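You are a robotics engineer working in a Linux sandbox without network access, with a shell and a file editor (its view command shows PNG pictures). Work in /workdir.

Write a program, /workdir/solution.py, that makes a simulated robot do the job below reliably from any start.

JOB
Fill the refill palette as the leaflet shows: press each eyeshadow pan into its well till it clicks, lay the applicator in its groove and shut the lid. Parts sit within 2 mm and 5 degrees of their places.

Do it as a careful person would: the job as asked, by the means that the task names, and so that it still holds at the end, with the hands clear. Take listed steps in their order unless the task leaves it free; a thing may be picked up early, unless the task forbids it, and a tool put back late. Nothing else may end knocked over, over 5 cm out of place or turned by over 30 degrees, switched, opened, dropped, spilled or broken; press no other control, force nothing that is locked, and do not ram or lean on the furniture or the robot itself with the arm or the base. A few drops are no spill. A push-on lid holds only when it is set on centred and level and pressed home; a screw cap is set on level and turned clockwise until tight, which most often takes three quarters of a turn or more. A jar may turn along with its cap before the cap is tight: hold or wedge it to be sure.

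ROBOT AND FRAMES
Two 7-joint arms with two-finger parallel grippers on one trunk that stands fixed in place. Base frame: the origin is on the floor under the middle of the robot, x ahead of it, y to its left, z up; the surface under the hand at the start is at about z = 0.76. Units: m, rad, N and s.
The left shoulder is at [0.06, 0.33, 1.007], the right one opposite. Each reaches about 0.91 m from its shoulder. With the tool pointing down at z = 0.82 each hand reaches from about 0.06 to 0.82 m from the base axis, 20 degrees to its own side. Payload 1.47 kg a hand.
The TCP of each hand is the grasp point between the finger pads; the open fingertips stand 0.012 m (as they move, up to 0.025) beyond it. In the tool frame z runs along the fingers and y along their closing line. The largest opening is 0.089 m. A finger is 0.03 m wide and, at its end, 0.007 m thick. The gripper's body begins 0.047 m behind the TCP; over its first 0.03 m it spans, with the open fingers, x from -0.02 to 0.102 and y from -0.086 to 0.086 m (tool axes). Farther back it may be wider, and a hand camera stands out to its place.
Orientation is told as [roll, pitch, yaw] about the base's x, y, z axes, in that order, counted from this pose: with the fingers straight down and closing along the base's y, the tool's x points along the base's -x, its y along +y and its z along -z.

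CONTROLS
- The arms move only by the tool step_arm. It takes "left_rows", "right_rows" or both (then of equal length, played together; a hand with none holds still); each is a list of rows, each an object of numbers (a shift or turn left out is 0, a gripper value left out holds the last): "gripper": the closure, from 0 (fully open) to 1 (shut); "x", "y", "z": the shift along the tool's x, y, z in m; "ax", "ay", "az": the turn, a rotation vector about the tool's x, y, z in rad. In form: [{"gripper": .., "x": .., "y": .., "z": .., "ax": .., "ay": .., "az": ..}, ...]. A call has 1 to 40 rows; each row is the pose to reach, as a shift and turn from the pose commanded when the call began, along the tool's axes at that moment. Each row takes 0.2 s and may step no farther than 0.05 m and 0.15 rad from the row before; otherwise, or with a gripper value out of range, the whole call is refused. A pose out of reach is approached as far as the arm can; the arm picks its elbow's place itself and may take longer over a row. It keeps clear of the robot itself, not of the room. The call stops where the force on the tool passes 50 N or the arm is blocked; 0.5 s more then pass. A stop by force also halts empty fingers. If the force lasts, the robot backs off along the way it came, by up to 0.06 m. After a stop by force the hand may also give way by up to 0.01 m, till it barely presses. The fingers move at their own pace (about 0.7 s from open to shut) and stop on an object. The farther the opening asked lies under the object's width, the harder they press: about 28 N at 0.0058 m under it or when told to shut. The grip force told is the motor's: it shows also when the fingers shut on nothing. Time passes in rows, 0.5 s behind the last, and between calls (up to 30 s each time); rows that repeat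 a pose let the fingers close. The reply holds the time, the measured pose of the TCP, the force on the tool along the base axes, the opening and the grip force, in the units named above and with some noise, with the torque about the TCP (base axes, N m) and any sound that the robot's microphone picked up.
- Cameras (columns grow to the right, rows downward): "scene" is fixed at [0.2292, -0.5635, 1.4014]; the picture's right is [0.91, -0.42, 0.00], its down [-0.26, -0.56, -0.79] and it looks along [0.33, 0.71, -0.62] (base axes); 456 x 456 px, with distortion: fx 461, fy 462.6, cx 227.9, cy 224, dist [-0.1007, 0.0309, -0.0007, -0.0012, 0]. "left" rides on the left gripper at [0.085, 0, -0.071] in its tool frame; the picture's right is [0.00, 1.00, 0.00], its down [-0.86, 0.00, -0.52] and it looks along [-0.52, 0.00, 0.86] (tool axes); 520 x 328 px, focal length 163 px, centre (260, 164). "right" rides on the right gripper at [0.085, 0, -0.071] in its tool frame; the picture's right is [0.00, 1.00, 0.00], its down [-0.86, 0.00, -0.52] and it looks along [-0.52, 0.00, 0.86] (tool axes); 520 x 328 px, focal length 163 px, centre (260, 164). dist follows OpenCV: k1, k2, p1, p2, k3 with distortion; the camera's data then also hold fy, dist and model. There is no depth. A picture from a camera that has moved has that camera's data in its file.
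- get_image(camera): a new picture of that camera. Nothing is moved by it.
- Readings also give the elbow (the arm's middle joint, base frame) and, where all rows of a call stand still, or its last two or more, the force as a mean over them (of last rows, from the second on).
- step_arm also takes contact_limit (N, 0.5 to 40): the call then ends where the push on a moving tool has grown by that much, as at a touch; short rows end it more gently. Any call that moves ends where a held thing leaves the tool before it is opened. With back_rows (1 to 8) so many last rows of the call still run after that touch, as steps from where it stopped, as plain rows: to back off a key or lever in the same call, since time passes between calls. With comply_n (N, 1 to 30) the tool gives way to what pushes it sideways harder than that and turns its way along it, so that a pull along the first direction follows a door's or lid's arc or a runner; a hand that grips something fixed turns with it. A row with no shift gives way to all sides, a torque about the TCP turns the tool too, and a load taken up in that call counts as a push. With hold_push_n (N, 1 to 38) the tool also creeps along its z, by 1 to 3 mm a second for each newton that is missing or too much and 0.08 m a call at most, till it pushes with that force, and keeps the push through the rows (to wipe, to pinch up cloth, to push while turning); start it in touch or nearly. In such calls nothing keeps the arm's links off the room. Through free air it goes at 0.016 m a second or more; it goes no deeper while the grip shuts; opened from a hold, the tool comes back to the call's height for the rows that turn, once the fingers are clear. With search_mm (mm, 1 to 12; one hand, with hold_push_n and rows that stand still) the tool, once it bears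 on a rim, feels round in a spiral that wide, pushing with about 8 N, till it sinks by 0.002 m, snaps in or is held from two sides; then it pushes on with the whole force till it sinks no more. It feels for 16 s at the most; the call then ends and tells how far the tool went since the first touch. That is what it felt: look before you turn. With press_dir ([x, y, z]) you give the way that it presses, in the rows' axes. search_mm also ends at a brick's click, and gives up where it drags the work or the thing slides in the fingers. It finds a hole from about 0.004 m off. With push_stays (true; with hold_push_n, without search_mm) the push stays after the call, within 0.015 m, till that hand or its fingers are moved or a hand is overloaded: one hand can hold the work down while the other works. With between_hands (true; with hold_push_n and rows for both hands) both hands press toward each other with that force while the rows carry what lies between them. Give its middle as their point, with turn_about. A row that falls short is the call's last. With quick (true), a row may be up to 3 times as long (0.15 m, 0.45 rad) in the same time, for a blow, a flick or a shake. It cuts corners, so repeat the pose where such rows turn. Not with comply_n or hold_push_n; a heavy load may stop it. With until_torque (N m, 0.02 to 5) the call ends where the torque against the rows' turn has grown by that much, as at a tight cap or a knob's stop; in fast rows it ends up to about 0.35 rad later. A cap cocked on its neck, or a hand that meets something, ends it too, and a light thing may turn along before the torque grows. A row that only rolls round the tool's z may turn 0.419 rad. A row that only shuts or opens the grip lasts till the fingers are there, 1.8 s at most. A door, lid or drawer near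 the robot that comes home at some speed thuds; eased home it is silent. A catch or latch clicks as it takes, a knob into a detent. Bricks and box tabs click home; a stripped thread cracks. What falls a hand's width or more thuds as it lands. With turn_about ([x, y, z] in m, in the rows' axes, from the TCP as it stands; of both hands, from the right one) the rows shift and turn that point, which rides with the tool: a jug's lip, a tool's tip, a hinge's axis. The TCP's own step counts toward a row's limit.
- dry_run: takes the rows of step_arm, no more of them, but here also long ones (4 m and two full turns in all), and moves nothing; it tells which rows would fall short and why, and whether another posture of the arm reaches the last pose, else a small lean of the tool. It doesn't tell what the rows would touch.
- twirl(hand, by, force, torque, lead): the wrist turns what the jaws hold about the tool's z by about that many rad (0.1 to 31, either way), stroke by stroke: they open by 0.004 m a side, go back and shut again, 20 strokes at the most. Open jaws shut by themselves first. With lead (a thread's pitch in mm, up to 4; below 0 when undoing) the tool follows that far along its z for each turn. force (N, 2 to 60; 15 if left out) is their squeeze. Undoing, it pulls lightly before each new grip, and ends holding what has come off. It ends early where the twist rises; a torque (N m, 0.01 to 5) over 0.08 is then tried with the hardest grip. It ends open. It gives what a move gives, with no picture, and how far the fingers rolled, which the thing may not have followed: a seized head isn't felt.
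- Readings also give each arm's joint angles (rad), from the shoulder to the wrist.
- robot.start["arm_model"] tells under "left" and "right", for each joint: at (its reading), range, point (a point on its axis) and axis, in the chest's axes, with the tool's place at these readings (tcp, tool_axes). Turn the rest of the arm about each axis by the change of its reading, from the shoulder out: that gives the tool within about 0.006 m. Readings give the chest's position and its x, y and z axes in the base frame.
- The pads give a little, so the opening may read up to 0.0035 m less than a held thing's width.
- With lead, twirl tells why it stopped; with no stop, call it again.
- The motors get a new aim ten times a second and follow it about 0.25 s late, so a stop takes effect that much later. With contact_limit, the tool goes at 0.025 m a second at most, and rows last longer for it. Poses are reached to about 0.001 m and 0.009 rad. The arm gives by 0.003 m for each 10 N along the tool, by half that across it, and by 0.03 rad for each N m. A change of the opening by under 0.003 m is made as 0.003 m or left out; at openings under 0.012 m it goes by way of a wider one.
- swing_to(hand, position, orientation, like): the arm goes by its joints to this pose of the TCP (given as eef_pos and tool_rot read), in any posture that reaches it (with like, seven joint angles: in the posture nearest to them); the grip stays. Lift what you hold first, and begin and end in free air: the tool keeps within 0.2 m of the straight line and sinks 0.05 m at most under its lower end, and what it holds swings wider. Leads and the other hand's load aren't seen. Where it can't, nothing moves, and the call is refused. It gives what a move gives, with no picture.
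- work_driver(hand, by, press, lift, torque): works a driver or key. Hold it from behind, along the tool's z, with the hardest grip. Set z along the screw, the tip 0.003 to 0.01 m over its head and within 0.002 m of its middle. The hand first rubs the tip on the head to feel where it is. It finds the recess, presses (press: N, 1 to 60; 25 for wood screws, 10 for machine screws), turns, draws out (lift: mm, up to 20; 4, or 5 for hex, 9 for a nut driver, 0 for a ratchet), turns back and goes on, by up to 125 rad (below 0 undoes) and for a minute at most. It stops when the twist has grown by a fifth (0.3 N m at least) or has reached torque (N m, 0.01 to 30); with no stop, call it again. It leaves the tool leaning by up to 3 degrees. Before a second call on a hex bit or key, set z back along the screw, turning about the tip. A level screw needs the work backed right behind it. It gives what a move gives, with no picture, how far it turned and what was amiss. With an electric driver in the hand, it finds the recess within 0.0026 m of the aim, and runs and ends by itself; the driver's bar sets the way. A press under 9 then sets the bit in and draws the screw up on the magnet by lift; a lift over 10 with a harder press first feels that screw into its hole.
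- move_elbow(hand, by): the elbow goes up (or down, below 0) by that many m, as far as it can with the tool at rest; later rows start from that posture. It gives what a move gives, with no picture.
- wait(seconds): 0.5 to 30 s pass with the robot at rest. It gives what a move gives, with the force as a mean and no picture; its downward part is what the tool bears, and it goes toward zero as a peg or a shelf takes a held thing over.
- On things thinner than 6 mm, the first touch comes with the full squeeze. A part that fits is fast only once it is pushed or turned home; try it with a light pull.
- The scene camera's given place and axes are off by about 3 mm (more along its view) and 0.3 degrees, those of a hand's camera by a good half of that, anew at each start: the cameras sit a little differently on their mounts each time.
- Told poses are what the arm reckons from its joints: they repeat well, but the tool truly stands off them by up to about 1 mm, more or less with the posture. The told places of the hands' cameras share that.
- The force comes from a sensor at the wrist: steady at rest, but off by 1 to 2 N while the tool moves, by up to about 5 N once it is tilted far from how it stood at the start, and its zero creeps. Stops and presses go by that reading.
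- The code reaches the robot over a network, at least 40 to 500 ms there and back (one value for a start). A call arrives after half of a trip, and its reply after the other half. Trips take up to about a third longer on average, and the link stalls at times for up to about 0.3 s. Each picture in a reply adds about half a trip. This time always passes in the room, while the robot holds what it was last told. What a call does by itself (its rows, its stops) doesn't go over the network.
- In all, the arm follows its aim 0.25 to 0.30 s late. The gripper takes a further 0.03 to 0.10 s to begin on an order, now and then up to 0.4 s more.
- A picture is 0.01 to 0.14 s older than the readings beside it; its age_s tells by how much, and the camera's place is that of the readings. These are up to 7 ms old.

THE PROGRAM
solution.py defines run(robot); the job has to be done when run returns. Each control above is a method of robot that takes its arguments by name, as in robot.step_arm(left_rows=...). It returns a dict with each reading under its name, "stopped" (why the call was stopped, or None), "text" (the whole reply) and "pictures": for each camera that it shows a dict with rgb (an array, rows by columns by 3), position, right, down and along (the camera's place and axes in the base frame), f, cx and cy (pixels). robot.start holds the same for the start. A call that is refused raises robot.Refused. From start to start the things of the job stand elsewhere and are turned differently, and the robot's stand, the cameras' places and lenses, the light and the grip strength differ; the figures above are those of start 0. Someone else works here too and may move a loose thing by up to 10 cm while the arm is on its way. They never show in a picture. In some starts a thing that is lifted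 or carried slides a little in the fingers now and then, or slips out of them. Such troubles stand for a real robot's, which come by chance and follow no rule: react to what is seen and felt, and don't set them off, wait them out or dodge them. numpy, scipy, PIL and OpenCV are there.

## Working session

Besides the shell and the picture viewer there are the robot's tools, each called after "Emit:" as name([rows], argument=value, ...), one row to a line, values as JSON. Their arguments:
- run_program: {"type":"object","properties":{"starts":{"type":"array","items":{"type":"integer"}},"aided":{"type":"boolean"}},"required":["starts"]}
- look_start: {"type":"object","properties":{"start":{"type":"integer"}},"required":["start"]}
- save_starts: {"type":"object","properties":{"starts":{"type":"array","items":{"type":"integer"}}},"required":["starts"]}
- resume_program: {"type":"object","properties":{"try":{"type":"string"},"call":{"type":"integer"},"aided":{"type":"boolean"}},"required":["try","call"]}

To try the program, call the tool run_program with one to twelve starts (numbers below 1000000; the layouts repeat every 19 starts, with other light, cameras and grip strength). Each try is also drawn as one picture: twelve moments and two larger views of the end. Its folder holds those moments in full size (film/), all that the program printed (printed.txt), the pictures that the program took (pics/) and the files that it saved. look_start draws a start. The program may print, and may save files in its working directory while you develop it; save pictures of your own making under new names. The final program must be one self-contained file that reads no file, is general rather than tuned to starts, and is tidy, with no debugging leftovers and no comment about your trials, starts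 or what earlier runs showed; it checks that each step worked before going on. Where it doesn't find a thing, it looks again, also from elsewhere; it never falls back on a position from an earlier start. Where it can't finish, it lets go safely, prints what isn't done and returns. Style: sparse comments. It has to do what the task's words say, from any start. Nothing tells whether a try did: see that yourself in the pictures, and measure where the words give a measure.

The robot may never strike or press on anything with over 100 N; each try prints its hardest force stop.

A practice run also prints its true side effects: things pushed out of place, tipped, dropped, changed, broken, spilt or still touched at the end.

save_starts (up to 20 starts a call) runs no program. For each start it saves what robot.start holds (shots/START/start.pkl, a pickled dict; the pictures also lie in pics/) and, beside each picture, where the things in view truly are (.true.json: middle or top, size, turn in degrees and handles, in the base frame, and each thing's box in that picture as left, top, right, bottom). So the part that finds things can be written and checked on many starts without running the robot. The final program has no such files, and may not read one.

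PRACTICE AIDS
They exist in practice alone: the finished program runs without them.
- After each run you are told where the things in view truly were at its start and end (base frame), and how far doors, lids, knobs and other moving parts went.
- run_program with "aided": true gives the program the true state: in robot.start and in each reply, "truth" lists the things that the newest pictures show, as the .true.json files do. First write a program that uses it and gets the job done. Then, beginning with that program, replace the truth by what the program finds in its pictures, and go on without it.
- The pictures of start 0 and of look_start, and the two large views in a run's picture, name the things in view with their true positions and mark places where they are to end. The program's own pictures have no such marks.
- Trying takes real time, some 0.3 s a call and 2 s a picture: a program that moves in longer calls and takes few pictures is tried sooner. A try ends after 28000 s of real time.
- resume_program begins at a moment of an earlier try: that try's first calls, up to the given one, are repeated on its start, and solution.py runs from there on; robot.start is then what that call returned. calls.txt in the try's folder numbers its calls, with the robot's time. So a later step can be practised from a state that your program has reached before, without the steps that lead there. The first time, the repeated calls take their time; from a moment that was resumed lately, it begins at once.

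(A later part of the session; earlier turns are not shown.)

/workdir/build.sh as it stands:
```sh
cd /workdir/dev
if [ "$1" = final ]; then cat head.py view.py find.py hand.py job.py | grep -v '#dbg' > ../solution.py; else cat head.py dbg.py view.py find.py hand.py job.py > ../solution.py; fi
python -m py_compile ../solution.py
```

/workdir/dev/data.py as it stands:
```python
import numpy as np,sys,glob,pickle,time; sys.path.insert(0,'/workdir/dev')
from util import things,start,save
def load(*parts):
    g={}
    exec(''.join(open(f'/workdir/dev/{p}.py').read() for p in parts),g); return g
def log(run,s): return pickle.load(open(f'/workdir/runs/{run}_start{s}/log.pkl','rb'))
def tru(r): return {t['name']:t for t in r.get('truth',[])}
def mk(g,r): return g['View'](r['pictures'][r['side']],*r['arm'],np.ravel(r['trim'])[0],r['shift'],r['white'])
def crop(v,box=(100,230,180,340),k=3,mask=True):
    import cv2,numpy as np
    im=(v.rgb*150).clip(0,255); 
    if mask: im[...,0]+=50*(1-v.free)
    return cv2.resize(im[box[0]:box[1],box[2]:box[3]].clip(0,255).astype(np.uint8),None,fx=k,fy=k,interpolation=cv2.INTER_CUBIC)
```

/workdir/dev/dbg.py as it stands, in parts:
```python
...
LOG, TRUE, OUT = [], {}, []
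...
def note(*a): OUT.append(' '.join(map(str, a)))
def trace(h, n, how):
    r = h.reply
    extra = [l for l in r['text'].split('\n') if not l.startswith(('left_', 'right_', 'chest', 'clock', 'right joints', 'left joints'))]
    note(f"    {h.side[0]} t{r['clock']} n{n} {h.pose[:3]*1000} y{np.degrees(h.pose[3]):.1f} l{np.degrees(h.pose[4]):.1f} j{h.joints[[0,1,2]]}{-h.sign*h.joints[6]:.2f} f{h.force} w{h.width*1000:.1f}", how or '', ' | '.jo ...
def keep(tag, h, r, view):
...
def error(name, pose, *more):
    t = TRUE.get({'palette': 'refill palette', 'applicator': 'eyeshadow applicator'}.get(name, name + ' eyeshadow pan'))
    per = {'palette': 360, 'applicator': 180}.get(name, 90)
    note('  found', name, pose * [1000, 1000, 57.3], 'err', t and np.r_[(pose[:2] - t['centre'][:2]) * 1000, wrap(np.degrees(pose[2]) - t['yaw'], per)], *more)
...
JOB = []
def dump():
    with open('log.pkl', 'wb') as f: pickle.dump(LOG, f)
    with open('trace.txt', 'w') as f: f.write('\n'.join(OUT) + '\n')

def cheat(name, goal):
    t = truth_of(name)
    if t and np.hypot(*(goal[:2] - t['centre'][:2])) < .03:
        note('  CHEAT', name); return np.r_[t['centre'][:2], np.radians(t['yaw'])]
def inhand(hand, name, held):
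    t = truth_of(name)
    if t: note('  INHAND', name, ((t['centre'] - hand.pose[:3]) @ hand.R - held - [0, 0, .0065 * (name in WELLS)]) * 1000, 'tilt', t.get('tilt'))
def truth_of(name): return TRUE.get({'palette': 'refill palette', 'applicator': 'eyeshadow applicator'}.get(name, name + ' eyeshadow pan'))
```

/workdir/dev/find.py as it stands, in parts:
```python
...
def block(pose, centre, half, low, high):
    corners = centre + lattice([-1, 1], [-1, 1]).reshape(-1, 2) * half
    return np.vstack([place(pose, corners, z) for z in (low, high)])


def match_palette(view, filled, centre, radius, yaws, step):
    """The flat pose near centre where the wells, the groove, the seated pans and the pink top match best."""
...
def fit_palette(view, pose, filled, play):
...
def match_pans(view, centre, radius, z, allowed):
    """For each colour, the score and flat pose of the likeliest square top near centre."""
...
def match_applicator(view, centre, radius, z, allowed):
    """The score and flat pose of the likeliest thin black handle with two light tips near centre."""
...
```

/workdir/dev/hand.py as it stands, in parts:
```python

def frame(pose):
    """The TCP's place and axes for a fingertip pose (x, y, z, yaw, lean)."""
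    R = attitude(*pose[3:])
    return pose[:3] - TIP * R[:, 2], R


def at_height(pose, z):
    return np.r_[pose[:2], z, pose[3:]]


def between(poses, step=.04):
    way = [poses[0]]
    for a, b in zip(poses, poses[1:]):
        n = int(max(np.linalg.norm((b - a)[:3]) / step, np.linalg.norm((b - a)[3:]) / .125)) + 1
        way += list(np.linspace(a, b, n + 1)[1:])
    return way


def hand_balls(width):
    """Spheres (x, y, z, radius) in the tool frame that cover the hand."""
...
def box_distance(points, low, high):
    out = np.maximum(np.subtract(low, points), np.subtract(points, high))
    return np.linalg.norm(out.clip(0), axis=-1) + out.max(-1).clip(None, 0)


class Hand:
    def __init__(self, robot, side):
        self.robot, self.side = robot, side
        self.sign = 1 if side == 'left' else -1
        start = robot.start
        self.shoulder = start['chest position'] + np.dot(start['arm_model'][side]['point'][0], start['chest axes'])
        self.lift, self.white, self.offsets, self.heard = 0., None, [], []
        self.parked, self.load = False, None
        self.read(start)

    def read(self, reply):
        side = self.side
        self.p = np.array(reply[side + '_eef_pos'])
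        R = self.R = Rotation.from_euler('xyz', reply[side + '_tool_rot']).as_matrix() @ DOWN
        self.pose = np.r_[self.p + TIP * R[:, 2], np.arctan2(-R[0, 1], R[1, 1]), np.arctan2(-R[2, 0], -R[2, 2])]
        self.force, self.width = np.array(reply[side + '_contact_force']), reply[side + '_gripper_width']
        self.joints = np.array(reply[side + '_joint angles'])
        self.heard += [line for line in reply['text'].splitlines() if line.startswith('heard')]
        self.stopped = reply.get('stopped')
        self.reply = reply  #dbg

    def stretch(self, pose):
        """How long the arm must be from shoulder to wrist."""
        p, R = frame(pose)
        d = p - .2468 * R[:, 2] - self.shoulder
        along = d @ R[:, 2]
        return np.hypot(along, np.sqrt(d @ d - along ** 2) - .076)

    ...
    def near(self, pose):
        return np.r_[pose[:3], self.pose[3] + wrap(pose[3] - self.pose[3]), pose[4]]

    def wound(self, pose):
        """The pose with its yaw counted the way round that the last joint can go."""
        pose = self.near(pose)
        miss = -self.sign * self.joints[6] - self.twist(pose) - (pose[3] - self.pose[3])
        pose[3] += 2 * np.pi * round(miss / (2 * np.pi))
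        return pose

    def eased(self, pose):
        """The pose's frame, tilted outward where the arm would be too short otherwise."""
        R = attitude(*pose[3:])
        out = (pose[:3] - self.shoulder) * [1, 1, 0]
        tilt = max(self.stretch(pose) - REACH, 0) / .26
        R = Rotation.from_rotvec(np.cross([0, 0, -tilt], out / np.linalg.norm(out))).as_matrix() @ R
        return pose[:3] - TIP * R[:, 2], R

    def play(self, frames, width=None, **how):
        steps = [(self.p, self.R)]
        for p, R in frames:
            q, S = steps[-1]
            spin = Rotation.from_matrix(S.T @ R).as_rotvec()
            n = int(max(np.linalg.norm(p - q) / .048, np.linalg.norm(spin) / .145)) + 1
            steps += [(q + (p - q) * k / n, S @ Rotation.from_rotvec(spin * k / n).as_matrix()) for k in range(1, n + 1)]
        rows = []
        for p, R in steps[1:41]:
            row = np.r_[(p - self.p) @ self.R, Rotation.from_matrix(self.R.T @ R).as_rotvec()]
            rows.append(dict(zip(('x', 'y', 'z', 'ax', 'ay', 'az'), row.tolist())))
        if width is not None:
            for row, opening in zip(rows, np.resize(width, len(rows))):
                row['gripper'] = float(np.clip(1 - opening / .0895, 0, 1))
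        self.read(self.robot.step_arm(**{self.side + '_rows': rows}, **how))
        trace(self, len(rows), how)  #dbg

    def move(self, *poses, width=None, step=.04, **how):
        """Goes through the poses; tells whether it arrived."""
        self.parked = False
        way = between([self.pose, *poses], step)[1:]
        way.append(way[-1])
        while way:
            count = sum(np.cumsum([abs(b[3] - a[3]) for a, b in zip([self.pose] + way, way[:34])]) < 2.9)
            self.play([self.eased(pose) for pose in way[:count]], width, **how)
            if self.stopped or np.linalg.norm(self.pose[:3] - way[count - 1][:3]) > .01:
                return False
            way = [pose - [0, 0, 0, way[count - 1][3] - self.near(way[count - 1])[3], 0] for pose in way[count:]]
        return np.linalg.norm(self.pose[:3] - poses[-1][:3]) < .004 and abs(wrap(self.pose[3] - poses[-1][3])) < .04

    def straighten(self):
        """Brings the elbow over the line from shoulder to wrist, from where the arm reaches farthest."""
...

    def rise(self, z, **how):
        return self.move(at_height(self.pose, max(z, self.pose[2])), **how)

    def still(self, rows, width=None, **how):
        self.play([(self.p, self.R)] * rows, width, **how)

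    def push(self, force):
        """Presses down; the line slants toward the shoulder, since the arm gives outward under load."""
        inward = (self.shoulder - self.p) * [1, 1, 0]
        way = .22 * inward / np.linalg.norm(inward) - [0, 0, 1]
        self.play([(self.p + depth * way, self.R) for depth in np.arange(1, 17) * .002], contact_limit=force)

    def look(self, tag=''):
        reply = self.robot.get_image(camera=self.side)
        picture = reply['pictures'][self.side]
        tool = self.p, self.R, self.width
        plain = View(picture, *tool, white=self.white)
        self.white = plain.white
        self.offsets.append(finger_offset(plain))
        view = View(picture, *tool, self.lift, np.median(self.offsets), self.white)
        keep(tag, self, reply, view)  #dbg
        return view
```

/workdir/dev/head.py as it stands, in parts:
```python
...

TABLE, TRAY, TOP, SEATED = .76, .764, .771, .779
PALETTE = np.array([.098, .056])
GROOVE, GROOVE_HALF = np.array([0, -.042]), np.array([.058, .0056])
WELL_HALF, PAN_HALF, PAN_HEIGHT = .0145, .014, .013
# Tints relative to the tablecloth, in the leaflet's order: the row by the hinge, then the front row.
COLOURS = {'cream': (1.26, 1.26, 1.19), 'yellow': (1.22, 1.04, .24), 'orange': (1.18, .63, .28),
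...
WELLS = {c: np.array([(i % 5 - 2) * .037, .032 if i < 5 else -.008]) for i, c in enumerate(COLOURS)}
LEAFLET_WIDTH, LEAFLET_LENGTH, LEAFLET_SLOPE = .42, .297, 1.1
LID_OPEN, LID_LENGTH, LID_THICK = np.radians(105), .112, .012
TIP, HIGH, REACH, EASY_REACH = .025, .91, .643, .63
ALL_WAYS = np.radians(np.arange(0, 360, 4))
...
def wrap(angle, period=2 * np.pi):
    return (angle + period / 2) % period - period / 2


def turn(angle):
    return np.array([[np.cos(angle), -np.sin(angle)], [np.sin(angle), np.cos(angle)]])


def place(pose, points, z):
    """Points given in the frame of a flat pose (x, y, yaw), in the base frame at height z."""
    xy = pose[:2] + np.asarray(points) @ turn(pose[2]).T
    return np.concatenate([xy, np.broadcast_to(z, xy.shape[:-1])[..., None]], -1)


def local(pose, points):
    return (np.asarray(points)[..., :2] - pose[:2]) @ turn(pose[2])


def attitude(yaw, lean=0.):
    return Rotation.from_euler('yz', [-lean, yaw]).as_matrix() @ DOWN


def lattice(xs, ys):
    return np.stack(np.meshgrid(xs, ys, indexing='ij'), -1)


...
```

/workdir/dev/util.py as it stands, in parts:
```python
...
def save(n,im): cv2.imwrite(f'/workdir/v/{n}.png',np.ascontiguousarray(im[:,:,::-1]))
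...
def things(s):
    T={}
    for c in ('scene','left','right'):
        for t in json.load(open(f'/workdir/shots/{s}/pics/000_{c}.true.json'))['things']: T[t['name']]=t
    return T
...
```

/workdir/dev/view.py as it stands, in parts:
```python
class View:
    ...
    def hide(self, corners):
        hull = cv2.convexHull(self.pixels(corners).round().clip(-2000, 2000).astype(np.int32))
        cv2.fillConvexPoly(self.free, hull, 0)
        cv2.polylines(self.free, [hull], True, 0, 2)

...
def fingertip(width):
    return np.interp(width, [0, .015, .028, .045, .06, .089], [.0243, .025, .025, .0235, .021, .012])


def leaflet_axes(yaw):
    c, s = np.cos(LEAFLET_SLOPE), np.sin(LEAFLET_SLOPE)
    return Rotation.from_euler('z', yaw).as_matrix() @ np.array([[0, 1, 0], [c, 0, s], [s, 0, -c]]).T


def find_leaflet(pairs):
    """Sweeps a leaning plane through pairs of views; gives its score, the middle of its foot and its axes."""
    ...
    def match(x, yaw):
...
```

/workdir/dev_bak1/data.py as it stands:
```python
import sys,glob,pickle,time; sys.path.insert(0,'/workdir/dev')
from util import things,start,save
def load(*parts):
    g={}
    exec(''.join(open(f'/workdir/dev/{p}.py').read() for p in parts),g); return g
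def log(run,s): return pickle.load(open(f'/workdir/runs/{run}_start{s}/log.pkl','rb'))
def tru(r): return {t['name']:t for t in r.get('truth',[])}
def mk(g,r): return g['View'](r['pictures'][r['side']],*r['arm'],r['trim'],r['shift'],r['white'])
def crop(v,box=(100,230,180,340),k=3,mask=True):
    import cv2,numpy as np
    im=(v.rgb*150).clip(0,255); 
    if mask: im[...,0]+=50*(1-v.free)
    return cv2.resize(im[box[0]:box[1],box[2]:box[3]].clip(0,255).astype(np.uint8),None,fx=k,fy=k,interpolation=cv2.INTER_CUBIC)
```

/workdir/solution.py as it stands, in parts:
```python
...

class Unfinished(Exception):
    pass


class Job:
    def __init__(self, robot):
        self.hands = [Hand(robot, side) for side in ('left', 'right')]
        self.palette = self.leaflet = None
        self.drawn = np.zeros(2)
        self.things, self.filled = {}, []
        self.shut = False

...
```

```bash
cd /workdir; rm -rf dev_bak2; cp -r dev dev_bak2; python - <<'E'
import re
p='dev/hand.py'; s=open(p).read()
s=s.replace('''

def frame(pose):''','''

class Unfinished(Exception):
    pass


class Dropped(Exception):
    pass


def frame(pose):''',1)
s=s.replace('''    way = [poses[0]]
    for a, b in zip(poses, poses[1:]):
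        n = int(max(np.linalg.norm((b - a)[:3]) / step, np.linalg.norm((b - a)[3:]) / .125)) + 1
        way += list(np.linspace(a, b, n + 1)[1:])
    return way
''','''    """Steps through the poses, with each corner twice so that the arm does not cut it."""
    way = []
    for a, b in zip(poses, poses[1:]):
        n = max(np.linalg.norm((b - a)[:3]) / step, np.linalg.norm((b - a)[3:]) / .125)
        way += list(np.linspace(a, b, int(n) + 2)) if n > .02 else []
    return way + [poses[-1]]
''')
s=s.replace('''        self.parked, self.load = False, None
        self.read(start)''','''        self.parked, self.load, self.bench, self.pose = False, None, None, np.zeros(5)
        self.read(start)''')
s=s.replace('''        self.pose = np.r_[self.p + TIP * R[:, 2], np.arctan2(-R[0, 1], R[1, 1]), np.arctan2(-R[2, 0], -R[2, 2])]
        self.force, self.width = np.array(reply[side + '_contact_force']), reply[side + '_gripper_width']
        self.joints = np.array(reply[side + '_joint angles'])
        self.heard += [line for line in reply['text'].splitlines() if line.startswith('heard')]
        self.stopped = reply.get('stopped')
        self.reply = reply  #dbg
''','''        self.pose = self.near([*self.p + TIP * R[:, 2], np.arctan2(-R[0, 1], R[1, 1]), np.arctan2(-R[2, 0], -R[2, 2])])
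        self.width, self.joints = reply[side + '_gripper_width'], np.array(reply[side + '_joint angles'])
        self.heard += re.findall('snap|pop|click', ' '.join(re.findall('^heard.*', reply['text'], re.M)))
        self.stopped = reply.get('stopped')
        self.reply, self.force = reply, np.array(reply[side + '_contact_force'])  #dbg
''')
s=s.replace('''        trace(self, len(rows), how)  #dbg
''','''        trace(self, len(rows), how)  #dbg
        if self.load is not None and self.width < .005:
            self.load = None
            raise Dropped(self.pose[:2])
''')
s=s.replace('''        way = between([self.pose, *poses], step)[1:]
        way.append(way[-1])
''','''        way = between([self.pose, *poses], step)[1:] or [poses[-1]]
''')
s=s.replace('''            way = [pose - [0, 0, 0, way[count - 1][3] - self.near(way[count - 1])[3], 0] for pose in way[count:]]
        return np.linalg.norm(self.pose[:3] - poses[-1][:3]) < .004 and abs(wrap(self.pose[3] - poses[-1][3])) < .04
''','''            way = way[count:]
        return np.linalg.norm(self.pose[:3] - poses[-1][:3]) < .004 and abs(self.pose[3] - poses[-1][3]) < .04
''')
s=s.replace('''    def rise(self, z, **how):
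        return self.move(at_height(self.pose, max(z, self.pose[2])), **how)
''','''    def rise(self, z):
        self.move(at_height(self.pose, max(z, self.pose[2])), step=.01)

    def touch(self, low):
        """Goes down gently till it meets something; gives the fingertips' height."""
        self.move(at_height(self.pose, low), step=.004, contact_limit=3)
        return self.pose[2]

    def let_go(self):
        self.load = None
        self.still(3, self.width + .0038)

    def snapped(self):
        return self.heard[-1:] == ['snap']
''')
open(p,'w').write(s)
p='dev/head.py'; s=open(p).read()
s=s.replace('import cv2\n','import re\n\nimport cv2\n')
s=s.replace("TABLE, TRAY, TOP, SEATED = .76, .764, .771, .779","TABLE, TRAY, TOP, SEATED, SHUT = .76, .764, .771, .779, .783")
s=s.replace("WELL_HALF, PAN_HALF, PAN_HEIGHT = .0145, .014, .013","WELL_HALF, PAN_HALF, PAN_HEIGHT = .0145, .014, .013\nAPPLICATOR_HALF = np.array([.055, .0044])")
s=s.replace("LEAFLET_WIDTH, LEAFLET_LENGTH","PLACES = {**WELLS, 'applicator': GROOVE}\nLEAFLET_WIDTH, LEAFLET_LENGTH")
s=s.replace("TIP, HIGH, REACH, EASY_REACH = .025, .91, .643, .63","TIP, LOW, HIGH, REACH, EASY_REACH = .025, .8, .91, .643, .63")
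open(p,'w').write(s)
E
cat > dev/job.py <<'E'


def title(name):
    return name + ' pan' if name in WELLS else name


def half_size(name):
    return np.full(2, PAN_HALF) if name in WELLS else APPLICATOR_HALF


def usual_top(name):
    return TRAY + PAN_HEIGHT if name in WELLS else TOP + 2 * APPLICATOR_HALF[1]


def sighted(name, top):
    """The height of the outline by which a thing is measured."""
    return top if name in WELLS else top - APPLICATOR_HALF[1]


class Job:
    def __init__(self, robot):
        self.hands = [Hand(robot, side) for side in ('left', 'right')]
        self.palette = self.leaflet = None
        self.drawn = np.zeros(2)
        self.things, self.tops = {}, {name: usual_top(name) for name in PLACES}
        self.lifted, self.filled, self.blocked = set(), [], []
        self.lid_down = self.shut = False

    # Room to move

    def gaps(self, hand, poses, width, palette=None, lid=True):
        """For each pose, the hand's distance from the leaflet and the open lid."""
        palette = self.palette if palette is None else palette
        balls = hand_balls(width)
        points = np.array([p + balls[:, :3] @ R.T for p, R in map(hand.eased, poses)])
        foot, axes = self.leaflet
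        reach = LEAFLET_WIDTH / 2 + .03
        gap = box_distance((points - foot) @ axes, (-reach, 0, 0), (reach, LEAFLET_LENGTH, .2))
        if lid and not self.lid_down:
            x, y = np.moveaxis(local(palette, points) - [0, PALETTE[1]], -1, 0)
            across = np.stack([y, points[..., 2] - TOP], -1) @ turn(np.pi - LID_OPEN)
            gap = np.minimum(gap, box_distance(np.dstack([x, across]), (-PALETTE[0], 0, -LID_THICK), (PALETTE[0], .116, 0)))
        return (gap - balls[:, 3]).min(1)

    def finger_room(self, name, goal, opening):
        """The open fingertips' distance from the low things that they might land on."""
        tips = place(goal[[0, 1, 3]], lattice(np.linspace(-.015, .015, 5), np.outer((-1, 1), opening / 2 + np.array([0, .007])).ravel()), 0)
        boxes = [(self.palette, PALETTE, TOP)]
        boxes += [(np.r_[place(self.palette, WELLS[c], 0)[:2], self.palette[2]], PAN_HALF, SEATED) for c in self.filled]
        boxes += [(pose, half_size(other), SEATED) for other, pose in self.things.items() if other != name]
        return min([box_distance(local(pose, tips), -half, half).min() for pose, half, top in boxes if top > goal[2]] + [1])

    def park(self, hand):
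        if not hand.parked:
            rest = hand.wound(np.array([.38, .42 * hand.sign, .95, -.9 * hand.sign, 0]))
            rest[3] = hand.pose[3] + np.clip(rest[3] - hand.pose[3], -1.5, 1.5)
            hand.parked = hand.move(at_height(hand.pose, max(HIGH, hand.pose[2])), rest)
            if hand.parked:
                hand.straighten()

    def route(self, hand, goal, width):
        """A free way to goal: over the lid, or with a load as low as may be, lest it fall far."""
        start = hand.pose
        close = np.linalg.norm((goal - start)[:2]) < .065 and abs(wrap(goal[3] - start[3])) < .2
        goal = hand.near(goal) if close else hand.wound(goal)

        def level(z, vias):
            return [start, *(at_height(pose, max(z, pose[2])) for pose in (start, *vias, goal)), goal]

        def free(way):
            poses = np.array(between(way, .015))
            gaps = self.gaps(hand, poses, width)
            margin = np.min([gaps[k] + .2 * np.linalg.norm((poses - poses[k])[:, :2], axis=1) for k in (0, -1)], 0)
            return (gaps > (margin - .003).clip(.002, .02)).all()

        def usable(via):
            return (via[0] > .38 and abs(via[1]) < .35 and hand.stretch(via) < REACH and abs(hand.twist(via)) < 2.95
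                    and abs(hand.wound(via)[3] - via[3]) < 1)

        if close and free(level(0, [])):
            return level(0, [])
        if hand.load is not None:
            random = np.random.default_rng(0)
            detours = at_height(start, LOW) + np.sort(random.random((400, 2, 1)), 1) * at_height(goal - start, 0)
            detours[..., :2] += random.normal(0, .1, (400, 2, 2))
            detours = sorted(detours, key=lambda vias: np.linalg.norm(np.diff([start, *vias, goal], axis=0)[:, :2], axis=1).sum())
            detours = [vias for vias in detours if all(map(usable, vias))]
            for z in (LOW, .83, .86):
                for vias in [[]] + detours:
                    way = level(z, vias)
                    if (not len(vias) or self.gaps(hand, way[2:4], width).min() > .02) and free(way):
                        note('  ROUTE', z, len(vias))  #dbg
                        return way
            note('  ROUTE high')  #dbg
        return level(HIGH, [])

    def travel(self, hand, goal, width=None):
        """Takes the hand to goal, if need be by way of a better posture; tells whether it arrived."""
        twisted = abs(hand.joints[0]) > 2.4 or abs(hand.joints[2]) > 1.3
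        for anew in (twisted and hand.load is None, True):
            for other in self.hands:
                if other is not hand or anew:
                    self.park(other)
            if hand.move(*self.route(hand, goal, hand.width if width is None else width), width=width):
                return True
        return False

    def spot(self, xy, z, yaw, lean=0., palette=None):
        palette = self.palette if palette is None else palette
        return np.r_[place(palette, xy, z), palette[2] + yaw, lean]

    # Finding things

    def allowed(self, points, name):
        """Rules out the things pictured on the leaflet and the empty groove, which looks like the applicator."""
        foot, axes = self.leaflet
        d = (points - foot) @ axes
        ok = (d[..., 2] < -.01) | (abs(d[..., 0]) > LEAFLET_WIDTH / 2 + .03)
        if name == 'applicator' and name not in self.lifted:
            ok &= (abs(local(self.palette, points) - GROOVE) > GROOVE_HALF).any(-1)
        return ok

    def notice(self, view, centre, radius):
        """The loose things that the view shows near centre, each with its score and flat pose."""
        found = match_pans(view, centre, radius, TRAY + PAN_HEIGHT, self.allowed)
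        found['applicator'] = match_applicator(view, centre, radius, TRAY + .011, self.allowed)
        return {name: match for name, match in found.items() if match[0] > .38 and name not in self.filled}

    def locate(self, view, name, near, top, radius):
        """The exact flat pose of a thing close by, if the view shows it."""
        z = sighted(name, top)
        if name in WELLS:
            score, pose = match_pans(view, near[:2], radius, z, self.allowed)[name]
        else:
            score, pose = match_applicator(view, near[:2], radius, z, self.allowed)
        if score > .25:
            pose, count, share = (fit_pan if name in WELLS else fit_applicator)(view, pose, z)
            error(name, pose, round(score, 2), count, round(share, 2))  #dbg
            return pose

    def survey(self):
        pairs = []
        for hand in self.hands:
            self.park(hand)
        for x, y, lean in ((.46, .13, .5), (.56, .17, .2)):
            for hand in self.hands:
                goal = hand.wound(np.array([x, y * hand.sign, .95, 0, lean]))
                hand.move(at_height(hand.pose, max(HIGH, hand.pose[2])), goal, width=0)
            pairs.append([hand.look('survey') for hand in self.hands])
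        score, *self.leaflet = find_leaflet(pairs)
        note('leaflet', score, self.leaflet[0] * 1000)  #dbg
        views = sum(pairs, [])
        self.palette = max((match_palette(view, (), np.array([.58, 0]), .25, ALL_WAYS, .002) for view in views),
                           key=lambda match: match[0])[1]
        scores = {}
        for view in views:
            for name, (score, pose) in self.notice(view, np.array([.6, 1.2 * view.p[1]]), .28).items():
                if score > scores.get(name, 0):
                    scores[name], self.things[name] = score, pose
        for name in scores: error(name, self.things[name], scores[name])  #dbg
        for hand in self.hands:
            self.inspect(hand, .006)

    def see_palette(self, hand, view, play=.001, wide=False):
        """Updates the palette's pose and the camera's height from the view, if it shows the palette."""
        searches = [(.015, self.palette[2] + np.radians(np.arange(-6, 7, 2)), .001), (.13, ALL_WAYS, .002)]
        for radius, yaws, step in searches[wide:]:
            view.p[2] = view.told[2] + hand.lift
            score, pose = match_palette(view, self.filled, self.palette[:2], radius, yaws, step)
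            pose, count, share = fit_palette(view, pose, self.filled, play)
            error('palette', pose, round(score), count, round(share, 2), round((view.p - view.told)[2] * 1000, 1))  #dbg
            if score > 350 and count > 120 and share > .55:
                self.palette, hand.lift = pose, (view.p - view.told)[2]
                return True
        return False

    def inspect(self, hand, play=.001):
        """Looks at the palette from above, from other sides too if need be."""
        for aside in (0, .05, -.05, .1, -.1):
            out = self.palette[:2] - hand.shoulder[:2]
            yaw = np.arctan2(out[1], out[0]) + .4 * hand.sign
            goal = np.r_[place(np.r_[self.palette[:2], yaw], (.02, aside), HIGH), yaw, 0]
            while hand.stretch(goal) > REACH + .02 or self.gaps(hand, [goal], hand.width, lid=False)[0] < .02:
                goal[:2] -= .01 * out / np.linalg.norm(out)
            self.travel(hand, goal)
            if self.see_palette(hand, hand.look('inspect'), play, wide=True):
                return
        raise Unfinished('the palette was not found')

    def hover(self, hand, where, width=None):
        """Goes to a pose over the palette, following the palette if it has moved; gives the view from there."""
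        for _ in range(4):
            goal = where()
            arrived = self.travel(hand, goal, width)
            view = hand.look('hover')
            if not self.see_palette(hand, view):
                self.inspect(hand)
            elif arrived and np.linalg.norm((where() - goal)[:2]) < .012 and abs(wrap(where()[3] - goal[3])) < .15:
                return view
        raise Unfinished('the hand could not get over the palette')

    def search(self, name):
        """Looks over the table from one place after another for a loose thing."""
        last = self.things.pop(name, None)
        self.tops.pop(name, None)
        stations = [(x, y) for x in (.6, .48, .68) for y in (.22, -.22, 0)]
        if last is not None:
            stations = [(last[0] - .02, last[1])] + sorted(stations, key=lambda xy: np.hypot(*(last[:2] - xy)))
        for x, y in stations:
            hand = self.hands[int(y < 0)]
            goal = np.array([x, y, HIGH + .02, 0, .1])
            while self.gaps(hand, [goal], .05)[0] < .02 and goal[0] > .4:
                goal[0] -= .01
            self.travel(hand, goal, .05)
            found = self.notice(hand.look('search ' + name), goal[:2] - [.02, 0], .25)
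            if name in found:
                self.things[name] = found[name][1]
                error(name, found[name][1], found[name][0])  #dbg
                return
        raise Unfinished(f'the {title(name)} was not found')

    # Sliding the palette

    def owner(self, name):
        if name not in self.things:
            self.search(name)
        return min(self.hands, key=lambda hand: np.linalg.norm(self.things[name][:2] - hand.shoulder[:2]))

    def seat(self, hand, name, z, lean=0., palette=None):
        """The fingertips' pose over the place where the thing belongs."""
        if name in WELLS:
            return self.spot(WELLS[name], z, np.pi / 2, lean, palette)
        ways = [self.spot(GROOVE, z, yaw, lean, palette) for yaw in (0, np.pi)]
        return min(ways, key=lambda pose: attitude(pose[3])[0, 0] + 2 * (abs(hand.twist(pose)) > 2.9))

    def workable(self, shift, work):
        """Whether each (hand, thing, lean) can be put in with the palette shifted so far."""
        palette = self.palette + [*shift, 0]
        seats = [(hand, self.seat(hand, name, TOP, lean, palette)) for hand, name, lean in work]
        return all(hand.stretch(pose) < EASY_REACH and self.gaps(hand, [pose], .032, palette, lid=False)[0] > .012
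                   for hand, pose in seats)

    def make_room(self, hand, name, lean):
        """Draws the palette nearer if the hands cannot reach the places still to fill."""
        work = [(self.owner(n), n, 0.) for n in self.things if n != name and n in WELLS] + [(hand, name, lean)]
        if not self.workable((0, 0), work[-1:] if self.filled else work):
            shift = next((s for s in np.arange(.01, .25, .01) if self.workable((-s, 0), work)), .1)
            self.slide(np.array([-shift - .01, 0]))

    def slide_back(self):
        """Returns the palette toward where it lay, as far as its groove stays within reach."""
        work, away = [(self.owner('applicator'), 'applicator', 0.)], np.linalg.norm(self.drawn)
        for way in np.arange(away - .025, .01, -.005):
            if self.workable(-self.drawn / away * (way + .008), work):
                return self.slide(-self.drawn / away * way)

    def slide(self, shift):
        """Takes the palette by the wall in front of its groove and slides it."""
        note('SLIDE', shift * 1000)  #dbg
        depth, opening = TOP - .0035, .0135

        def trouble(hand, xy, yaw):
            ends = [self.spot(xy, depth, yaw, palette=self.palette + [*k * shift, 0]) for k in (0, 1)]
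            return (abs(xy[0]) + 20 * max(max(map(hand.stretch, ends)) - .61, 0)
                    + (max(abs(hand.twist(pose)) for pose in ends) > 2.95)
                    + 20 * max(.025 - self.gaps(hand, ends, opening, lid=False).min(), 0))

        for _ in range(4):
            hand, xy, yaw = min(((hand, (x, -.0522), yaw) for hand in self.hands for x in (-.03, 0, .03)
                                 for yaw in (0, np.pi)), key=lambda hold: trouble(*hold))
            self.hover(hand, lambda: self.spot(xy, TOP + .025, yaw), opening)
            hand.move(hand.near(self.spot(xy, TOP + .011, yaw)), step=.01)
            if hand.touch(depth) < depth + .0015:
                hand.still(1, 0)
                if abs(hand.width - .0085) < .003:
                    start = hand.pose
                    hand.move(start + [*shift, 0, 0, 0], step=.008, contact_limit=10)
                    went = (hand.pose - start)[:2]
                    self.palette, self.drawn, shift = self.palette + [*went, 0], self.drawn + went, shift - went
                hand.let_go()
            hand.rise(TOP + .025)
            if self.see_palette(hand, hand.look('slid')) and np.linalg.norm(shift) < .008:
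                return
        raise Unfinished('the palette could not be slid')

    # Picking

    def grasp(self, name, z):
        """The best hand, fingertip pose and opening to take a thing."""
        owner, pose, pan = self.owner(name), self.things[name], name in WELLS
        openings = (.038, .0325) if pan else (.024, .014)
        options = []
        for hand in self.hands:
            for yaw in pose[2] + np.add.outer(np.arange(0, 4, 1 if pan else 2) * np.pi / 2, (0, -.09, .09)).ravel():
                goals = [np.r_[pose[:2], z + .008 * lean, yaw, lean] for lean in np.arange(7 if pan else 1) * .04]
                goal = next((goal for goal in goals if hand.stretch(goal) < REACH), None)
                if goal is None:
                    continue
                gap = self.gaps(hand, between([goal, at_height(goal, HIGH)], .02), openings[0]).min()
                twist = hand.twist(goal)
                cost = (60 * max(.025 - gap, 0) + 4 * goal[4] + 3 * abs(wrap(yaw - pose[2], np.pi / 2))
                        + (abs(twist) > 3) + 15 * max(hand.stretch(goal) - .62, 0) + (hand is not owner)
                        + .05 * abs(twist - hand.twist(self.seat(hand, name, TOP))))
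                for extra, opening in zip((0, .3), openings):
                    extra += 300 * np.clip(.002 - self.finger_room(name, goal, opening), 0, .005)
                    extra += sum(w == opening and abs(wrap(a - yaw, np.pi)) < .3 for a, w in self.blocked)
                    options.append((cost + extra, hand, goal, opening))
        if not options:
            raise Unfinished(f'the {title(name)} is out of reach')
        return min(options, key=lambda option: option[0])[1:]

    def approach(self, name):
        """Measures the thing from just above it; gives the hand, its grasp and opening if it lies as expected."""
        self.owner(name)
        top = self.tops.get(name, usual_top(name) + .004)
        hand, goal, opening = self.grasp(name, top - .006)
        if name in self.tops:
            self.make_room(hand, name, goal[4])
        arrived = self.travel(hand, at_height(goal, top + .033), opening)
        pose = self.locate(hand.look('above ' + name), name, self.things[name], top, .05)
        if pose is None:
            return self.search(name)
        self.things[name] = pose
        askew = wrap(pose[2] - goal[3], np.pi / 2 if name in WELLS else np.pi)
        if np.linalg.norm(pose[:2] - goal[:2]) > .015:
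            self.tops.pop(name, None)
        elif arrived and abs(askew) < .25:
            goal[:2] = pose[:2]
            if abs(hand.twist(goal + [0, 0, 0, askew, 0])) < 3:
                goal[3] += askew
            return hand, hand.near(goal), opening

    def feel(self, hand, name, goal):
        """Finds out by a light touch how high a thing lies that has been moved."""
        self.travel(hand, at_height(goal, LOW + .005), 0)
        top = hand.touch(TABLE + .003) + .0005
        note('  FELT', name, round(top * 1000, 1), (truth_of(name) or {}).get('foot_top_z'))  #dbg
        hand.rise(top + .01)
        if top > TABLE + .006:
            level = PAN_LEVELS[abs(PAN_LEVELS - top).argmin()]
            self.tops[name] = level if name in WELLS and abs(level - top) < .0015 else top

    def grip(self, hand, name, goal, opening):
        """Takes the thing; gives where the middle of its top lies from the fingertips, in tool axes."""
        top, half = self.tops.pop(name), half_size(name)
        hand.move(at_height(goal, top + .007), step=.01)
        short = hand.touch(goal[2]) - goal[2]
        if short > .002:
            self.blocked.append((goal[3], opening))
        if short < .0045:
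            hand.still(1, 0)
            if abs(hand.width - 2 * half[1]) < .003:
                hand.look('gripped ' + name)  #dbg
                held = (np.r_[self.things[name][:2], top] - hand.pose[:3]) @ hand.R * [1, 0, 1]
                note('  HELD', name, held * 1000)  #dbg
                hand.load = held + block(np.zeros(3), 0, half, TIP, TIP + min(2 * half[1], PAN_HEIGHT))
                self.lifted.add(name)
                return held
            hand.still(3, opening)
        hand.rise(top + .02)

    def set_down(self, hand):
        """Puts the load on the tray where this hand last took a thing from it; gives its flat pose."""
        note('  SETDOWN')  #dbg
        hand.rise(LOW)
        self.travel(hand, at_height(hand.bench, LOW))
        hand.touch(TABLE + .003)
        hand.let_go()
        hand.rise(LOW)
        return hand.pose[[0, 1, 3]]

    # Putting in

    def press_in(self, hand, colour, lean, held):
        """Presses the held pan into its well and lets go of it; tells whether it snapped in."""
        def proud():
            return (hand.pose[:3] + hand.R @ held)[2] - SEATED

        self.hover(hand, lambda: self.seat(hand, colour, TOP + .024, lean))
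        inhand(hand, colour, held)  #dbg
        goal = hand.near(self.seat(hand, colour, SEATED, lean))
        goal[:3] -= attitude(*goal[3:]) @ held
        hand.heard.clear()
        hand.move(at_height(goal, goal[2] + .018), at_height(goal, goal[2] + .011), step=.005)
        hand.move(goal, step=.003, contact_limit=3)
        note('  touch', round(proud() * 1000, 1), (goal - hand.pose)[:3] @ hand.R * 1000)  #dbg
        hand.push(20)
        if not hand.snapped() and proud() > .0028:
            hand.still(9, hold_push_n=24, search_mm=4, press_dir=(-hand.R[2]).tolist())
        if not hand.snapped() and proud() < .0028:
            hand.push(27)
        note('  PRESS', colour, hand.side, round(proud() * 1000, 1), hand.heard)  #dbg
        if not hand.snapped() and proud() > .0028 and hand.bench is not None:
            self.things[colour] = self.set_down(hand)
            return False
        self.things[colour] = hand.pose[[0, 1, 3]]
        hand.let_go()
        hand.rise(TOP + .03)
        return hand.snapped()

    def press_home(self, hand, colour):
        """Presses on a pan that lies loose in its well; tells whether it is home."""
        view = self.hover(hand, lambda: self.seat(hand, colour, TOP + .04), 0)
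        goal = hand.near(self.seat(hand, colour, TOP + .025))
        pose = self.locate(view, colour, goal, SEATED + .001, .015)
        if pose is None or np.linalg.norm(pose[:2] - goal[:2]) > .003 or abs(wrap(pose[2] - goal[3], np.pi / 2)) > .12:
            return False
        hand.move(goal, step=.01)
        hand.heard.clear()
        if hand.touch(SEATED - .002) < SEATED + .003:
            for force in (20, 28):
                if not hand.snapped():
                    hand.push(force)
        home = hand.snapped() or abs(hand.pose[2] - SEATED) < .0012
        note('  HOME', colour, round(hand.pose[2] * 1000, 1), hand.heard)  #dbg
        hand.rise(TOP + .03)
        return home

    def lay_in(self, hand, name, lean, held):
        """Lays the held applicator in its groove; tells whether it lies right."""
        self.hover(hand, lambda: self.seat(hand, name, TOP + .025))
        inhand(hand, name, held)  #dbg
        goal = hand.near(self.seat(hand, name, TOP + .0005))
        goal[:2] -= (attitude(*goal[3:]) @ held)[:2]
        hand.move(at_height(goal, TOP + .016), at_height(goal, TOP + .01), step=.004)
        hand.move(goal, step=.002, contact_limit=3)
        self.things[name] = hand.pose[[0, 1, 3]]
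        hand.let_go()
        hand.rise(TOP + .03)
        return self.true_up(hand, name)

    def true_up(self, hand, name):
        """Nudges the applicator to the middle of its groove; tells whether it lies there."""
        for _ in range(4):
            view = self.hover(hand, lambda: self.seat(hand, name, TOP + .05), .014)
            goal = self.seat(hand, name, TOP + .02)
            pose = self.locate(view, name, goal, TOP + .004, .015)
            seat(name)  #dbg
            if pose is None or abs(wrap(pose[2] - goal[3], np.pi)) > .09:
                return False
            along, across = local(self.palette, pose) - GROOVE
            note('  LIES', round(along * 1000, 1), round(across * 1000, 1))  #dbg
            if abs(along) < .0013 and abs(across) < .003:
                return True
            off = turn(self.palette[2]) @ [along, across * (abs(across) > .003)]
            hand.move(hand.near(goal + [*off, 0, 0, 0]), width=0, step=.01)
            hand.touch(TOP + .001)
            hand.move(hand.pose - [*off, .0006, 0, 0], step=.001)
            hand.rise(TOP + .02)
        return False

    def attempt(self, name):
        """Takes one step toward having the thing in its place; tells whether it is in."""
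        over = self.approach(name)
        if over is None:
            return False
        hand, goal, opening = over
        pan = name in WELLS
        if name not in self.tops:
            there = np.linalg.norm(local(self.palette, goal) - PLACES[name]) < .012
            if there and (self.press_home if pan else self.true_up)(hand, name):
                return True
            self.feel(hand, name, goal)
            return False
        top = self.tops[name]
        held = self.grip(hand, name, goal, opening)
        if held is None:
            return False
        if top == usual_top(name) and name not in self.fallen:
            hand.bench = goal
        if pan and hand.bench is not None and (top not in PAN_LEVELS or held[2] > -.004):
            self.things[name] = self.set_down(hand)
            return False
        return (self.press_in if pan else self.lay_in)(hand, name, goal[4], held)

    def fill(self, name):
        note('==', name)  #dbg
        self.blocked = []
        for _ in range(20):
            try:
                if self.attempt(name):
                    self.filled.append(name)
                    del self.things[name]
                    hand = next(hand for hand in self.hands if not hand.parked)
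                    self.see_palette(hand, hand.look('seated ' + name))
                    seat(name)  #dbg
                    return
            except Dropped as fall:
                note('  LOST', name)  #dbg
                self.things[name][:2] = fall.args[0]
                self.search(name)
        raise Unfinished(f'the {title(name)} could not be put in')

    # The lid

    def lid_way(self, x, yaw):
        """Poses and openings in which the fingers straddle the lid's free edge and follow it down."""
        angles = np.linspace(LID_OPEN, .3, 32)
        widths = np.interp(angles, [.3, .5, .8], [.085, .06, .04])
        ys = PALETTE[1] - LID_LENGTH * np.cos(angles) - np.interp(angles, [1.1, LID_OPEN], [0, .014]) + widths / 2
        zs = TOP + LID_LENGTH * np.sin(angles) - np.interp(angles, [.3, .8], [.008, .014]) + fingertip(widths) - TIP
        return [self.spot((x, y), z, yaw) for y, z in zip(ys, zs)], widths

    def lower_lid(self):
        """Guides the lid down till it rests on the pans' side; gives the hand that did it, and its yaw."""
        def trouble(hand, x, yaw):
            way = self.lid_way(x, yaw)[0]
            return (abs(x) + 5 * max(max(map(hand.stretch, way)) - .6, 0) + (max(abs(hand.twist(p)) for p in way) > 2.9)
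                    + 20 * max(.03 - self.gaps(hand, way, .06, lid=False).min(), 0))

        hand, x, yaw = min(((hand, x, yaw) for hand in self.hands for x in (-.06, -.035, .035, .06) for yaw in (0, np.pi)),
                           key=lambda hold: trouble(*hold))
        note('  lid by', hand.side, x, yaw, trouble(hand, x, yaw))  #dbg
        self.hover(hand, lambda: at_height(self.lid_way(x, yaw)[0][0], HIGH), .04)
        way, widths = self.lid_way(x, yaw)
        hand.move(hand.near(way[0]), step=.005, contact_limit=4)
        hand.play([hand.eased(pose) for pose in way], widths, contact_limit=8)
        hand.move(hand.pose + [*turn(self.palette[2]) @ [0, -.012], 0, 0, 0], step=.002, contact_limit=4)
        hand.rise(TOP + .05)
        return hand, yaw

    def shut_lid(self):
        note('== lid')  #dbg
        for _ in range(3):
            hand, yaw = self.lower_lid()
            hand.heard.clear()
            hand.look('lid')  #dbg
            hand.move(hand.near(self.spot((0, -.05), TOP + .048, yaw)), width=0)
            self.lid_down = hand.touch(SHUT - .004) > SHUT - .002
            for force in (4, 8, 14, 22):
                if self.lid_down and 'click' not in hand.heard:
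                    hand.push(force)
            self.shut = self.lid_down and ('click' in hand.heard or hand.pose[2] < SHUT + .0008)
            note('  LID', hand.pose[2], hand.heard)  #dbg
            hand.rise(TOP + .06)
            hand.look('shut')  #dbg
            if self.shut:
                return
            if self.lid_down:
                break
        raise Unfinished('the lid did not click shut')

    def work(self):
        self.survey()
        for colour in WELLS:
            self.fill(colour)
        self.slide_back()
        self.fill('applicator')
        self.shut_lid()

    def leave(self):
        """Puts down whatever is still held and takes the hands clear."""
        for hand in self.hands:
            with contextlib.suppress(Dropped, hand.robot.Refused):
                if hand.load is not None:
                    hand.bench = hand.pose if hand.bench is None else hand.bench
                    self.set_down(hand)
        for hand in self.hands:
            with contextlib.suppress(Dropped, hand.robot.Refused):
                self.park(hand)


def run(robot):
    job = Job(robot)
    JOB.append(job)  #dbg
    try:
        job.work()
    except (Unfinished, robot.Refused) as trouble:
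        left = [title(name) for name in PLACES if name not in job.filled] + ['lid']
        print(f'Stopped: {trouble}. Not done: {", ".join(left)}.')
    except Exception:  #dbg
        traceback.print_exc()  #dbg
    else:
        print('All pans and the applicator are in, and the lid is shut.')
    job.leave()
    dump()  #dbg
E
python - <<'E'
p='/workdir/dev/head.py'; s=open(p).read()
s=s.replace('import re\n','import contextlib\nimport re\n')
s=s.replace("APPLICATOR_HALF =","PAN_LEVELS = np.array([TABLE, TRAY, TOP, SEATED]) + PAN_HEIGHT\nAPPLICATOR_HALF =")
open(p,'w').write(s)
p='/workdir/dev/job.py'; s=open(p).read()
s=s.replace('''        top = self.tops[name]
        held = self.grip(hand, name, goal, opening)
        if held is None:
            return False
        if top == usual_top(name) and name not in self.fallen:
            hand.bench = goal
''','''        top = self.tops[name]
        held = self.grip(hand, name, goal, opening)
        if held is None:
            return False
        if name not in self.lifted:
            hand.bench = goal
            self.lifted.add(name)
''').replace('''                self.lifted.add(name)
                return held''','''                return held''')
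s=s.replace("if pan and hand.bench is not None and (top","if pan and hand.bench is not None and goal is not hand.bench and (top")
open(p,'w').write(s)
p='/workdir/dev/hand.py'; s=open(p).read()
s=s.replace('''        keep(tag, self, reply, view)  #dbg
''','''        keep(tag, self, reply, view)  #dbg
        if self.load is not None:
            view.hide(self.p + self.load @ self.R.T)
''')
open(p,'w').write(s)
p='/workdir/dev/dbg.py'; s=open(p).read()
s=s.replace("[0, 0, .0065 * (name in WELLS)]","[0, 0, .0065 if name in WELLS else .0044]")
s=s[:s.index('def cheat')]+s[s.index('def inhand'):]
open(p,'w').write(s)
E
sh build.sh; cat > t4.py <<'E'
import sys,time; sys.path.insert(0,'dev')
from data import *
G=load('head','dbg','view','find','hand','job')
globals().update({k:v for k,v in G.items() if not k.startswith('__') and k not in('log',)})
class R: pass
from collections import Counter
tot=Counter()
for s in range(19):
    r=R(); r.start=start(s); T=things(s); j=Job(r)
    fp=lambda t: np.r_[t['centre'][:2],np.radians(t['yaw'])]
    j.palette=fp(T['refill palette'])
    for n in PLACES:
        t=T.get('eyeshadow applicator' if n=='applicator' else n+' eyeshadow pan')
        if t: j.things[n]=fp(t)
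    lf=[t for n,t in T.items() if 'leaflet' in n]
    j.leaflet=LEAF[s] if 'LEAF' in globals() else None
    if j.leaflet is None:
        x=max(p[0] for p in [T['left refill tray']['centre'],T['right refill tray']['centre']])
        j.leaflet=(np.array([max(x,j.palette[0])+.13,j.palette[1],TABLE]),leaflet_axes(0))
    def slide(sh): j.palette=j.palette+[*sh,0]; out.append(f'S{sh[0]*1000:.0f}')
    j.slide=slide; out=[]; t0=time.time()
    for n in list(j.things):
        hand,goal,op=j.grasp(n,usual_top(n)-.006)
        j.make_room(hand,n,goal[4])
        hand.pose=goal; hand.joints[6]=-hand.sign*hand.twist(goal); hand.load=1
        OUT.clear(); way=j.route(hand,j.seat(hand,n,TOP+.024,goal[4]),.028)
        L=np.linalg.norm(np.diff(way,axis=0)[:,:2],axis=1).sum()
        k=OUT[-1][8:].replace('0.',''); tot[k]+=1; out.append(f'{k.replace(" ","/")}:{L*100:.0f}')
        if n in WELLS: j.filled.append(n)
        del j.things[n]
    print(s,' '.join(out),f'{time.time()-t0:.0f}s')
print(tot)
E
grep -h "^leaflet" runs/01[45]*/trace.txt; python t4.py
```

```text
leaflet 189.90244433656335 [ 777. -140.  760.]
leaflet 238.57958368211985 [ 725.5 -176.   760. ]
leaflet 116.93735864758492 [ 826.2 -125.9  760. ]
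leaflet 189.21864952147007 [ 779. -136.  760.]
leaflet 243.7994975671172 [ 774. -176.  760.]
leaflet 231.76005231961608 [ 730.1 -206.   760. ]
leaflet 113.90302360057831 [ 826.2 -125.9  760. ]
leaflet 191.48030285537243 [ 782. -140.  760.]
leaflet 243.13036426901817 [ 774. -174.  760.]
leaflet 130.1735216677189 [ 777. -128.  760.]
leaflet 256.8940154314041 [ 766. -184.  760.]
leaflet 274.1262214779854 [ 729. -168.  760.]
0 8/2:41 8/0:29 86/2:39 8/0:33 8/2:45 8/2:23 8/0:25 83/2:33 8/0:20 8/0:25 8/0:16 2s
1 8/0:18 8/0:31 8/2:28 8/0:30 8/0:37 8/0:12 8/0:29 8/0:20 8/0:18 8/0:17 8/0:21 1sTraceback (most recent call last):
  File "/workdir/t4.py", line 18, in <module>
    x=max(p[0] for p in [T['left refill tray']['centre'],T['right refill tray']['centre']])
                         ~^^^^^^^^^^^^^^^^^^^^
KeyError: 'left refill tray'
```

```bash
cd /workdir; python - <<'E'
s=open('t4.py').read()
s=s.replace("x=max(p[0] for p in [T['left refill tray']['centre'],T['right refill tray']['centre']])","x=max(t['centre'][0] for n,t in T.items() if 'tray' in n)")
s=s.replace("max(x,j.palette[0])+.13,j.palette[1]","max(x,j.palette[0])+.118,-.15")
open('t4.py','w').write(s)
E
python t4.py
```

```text
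0 83/2:29 8/0:29 86/2:39 8/0:33 8/2:45 8/2:23 8/0:25 83/2:33 8/0:20 8/0:25 8/0:16 2s
1 8/0:18 8/0:31 8/2:28 8/0:30 8/0:37 8/0:12 8/0:29 8/0:20 8/0:18 8/0:17 8/0:21 1s
2 8/0:26 8/2:36 8/0:29 8/2:28 8/0:35 8/0:18 8/2:29 8/0:19 8/2:26 8/0:13 8/2:36 1s
3 S-60 8/2:37 8/2:24 8/2:25 8/2:42 8/2:23 8/2:42 8/2:28 8/0:19 8/2:26 8/2:38 8/0:25 1s
4 S-150 8/0:42 high:27 8/0:36 86/2:44 8/0:35 8/0:36 high:32 8/0:28 high:24 86/2:33 high:28 7s
5 S-40 8/2:33 8/2:29 8/2:26 8/2:47 8/2:23 8/2:29 8/2:32 8/0:20 8/2:38 8/2:44 8/2:29 1s
6 S-60 high:21 8/0:28 high:25 8/0:35 83/2:63 high:20 8/0:23 high:23 8/0:22 8/0:26 8/0:19 5s
7 S-60 8/0:31 8/2:41 8/0:30 8/2:44 8/0:35 8/0:25 8/2:38 8/0:21 8/2:29 8/0:23 8/2:36 1s
8 S-30 high:20 8/0:25 83/2:55 8/0:33 83/2:55 high:18 8/0:21 86/2:41 8/0:19 8/0:25 8/0:15 4s
9 S-50 8/0:32 high:28 8/0:28 83/2:42 8/0:31 8/0:27 high:30 8/0:19 86/2:35 8/2:29 86/2:62 6s
10 S-60 8/0:31 high:29 8/0:26 high:30 8/0:27 8/0:26 high:34 8/0:17 high:24 high:24 high:29 7s
11 8/2:30 8/2:24 8/0:25 8/2:35 8/2:20 8/0:23 8/0:23 8/0:18 8/0:25 8/2:32 8/0:23 1sTraceback (most recent call last):
  File "/workdir/t4.py", line 18, in <module>
    x=max(t['centre'][0] for n,t in T.items() if 'tray' in n)
ValueError: max() iterable argument is empty
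```

```bash
cd /workdir; python - <<'E'
import sys; sys.path.insert(0,'dev')
from util import *
ims=[]
for s in (0,4,6,10,13,9):
    st=start(s); best=None
    pic=st['pictures']['scene']
    xs=np.arange(.1,.9,.002); ys=np.arange(.5,-.5,-.002)
    X,Y=np.meshgrid(xs,ys); P=np.stack([X,Y,X*0+.76],-1)
    d=P-pic['position']; z=d@pic['along']; a=(d@pic['right'])/z; b=(d@pic['down'])/z
    k=pic.get('dist',[0,0]); r2=a*a+b*b; f=1+k[0]*r2+k[1]*r2*r2
    im=cv2.remap(pic['rgb'],(pic['cx']+pic['f']*a*f).astype(np.float32),(pic['cy']+pic['f']*b*f).astype(np.float32),cv2.INTER_LINEAR)
    for x in (.2,.3,.4,.5): cv2.line(im,(int((x-.1)/.002),0),(int((x-.1)/.002),500),(255,255,0),1)
    ims.append(im)
save('a',np.vstack([np.hstack(ims[:3]),np.hstack(ims[3:])]))
E
```

```text
(no output)
```

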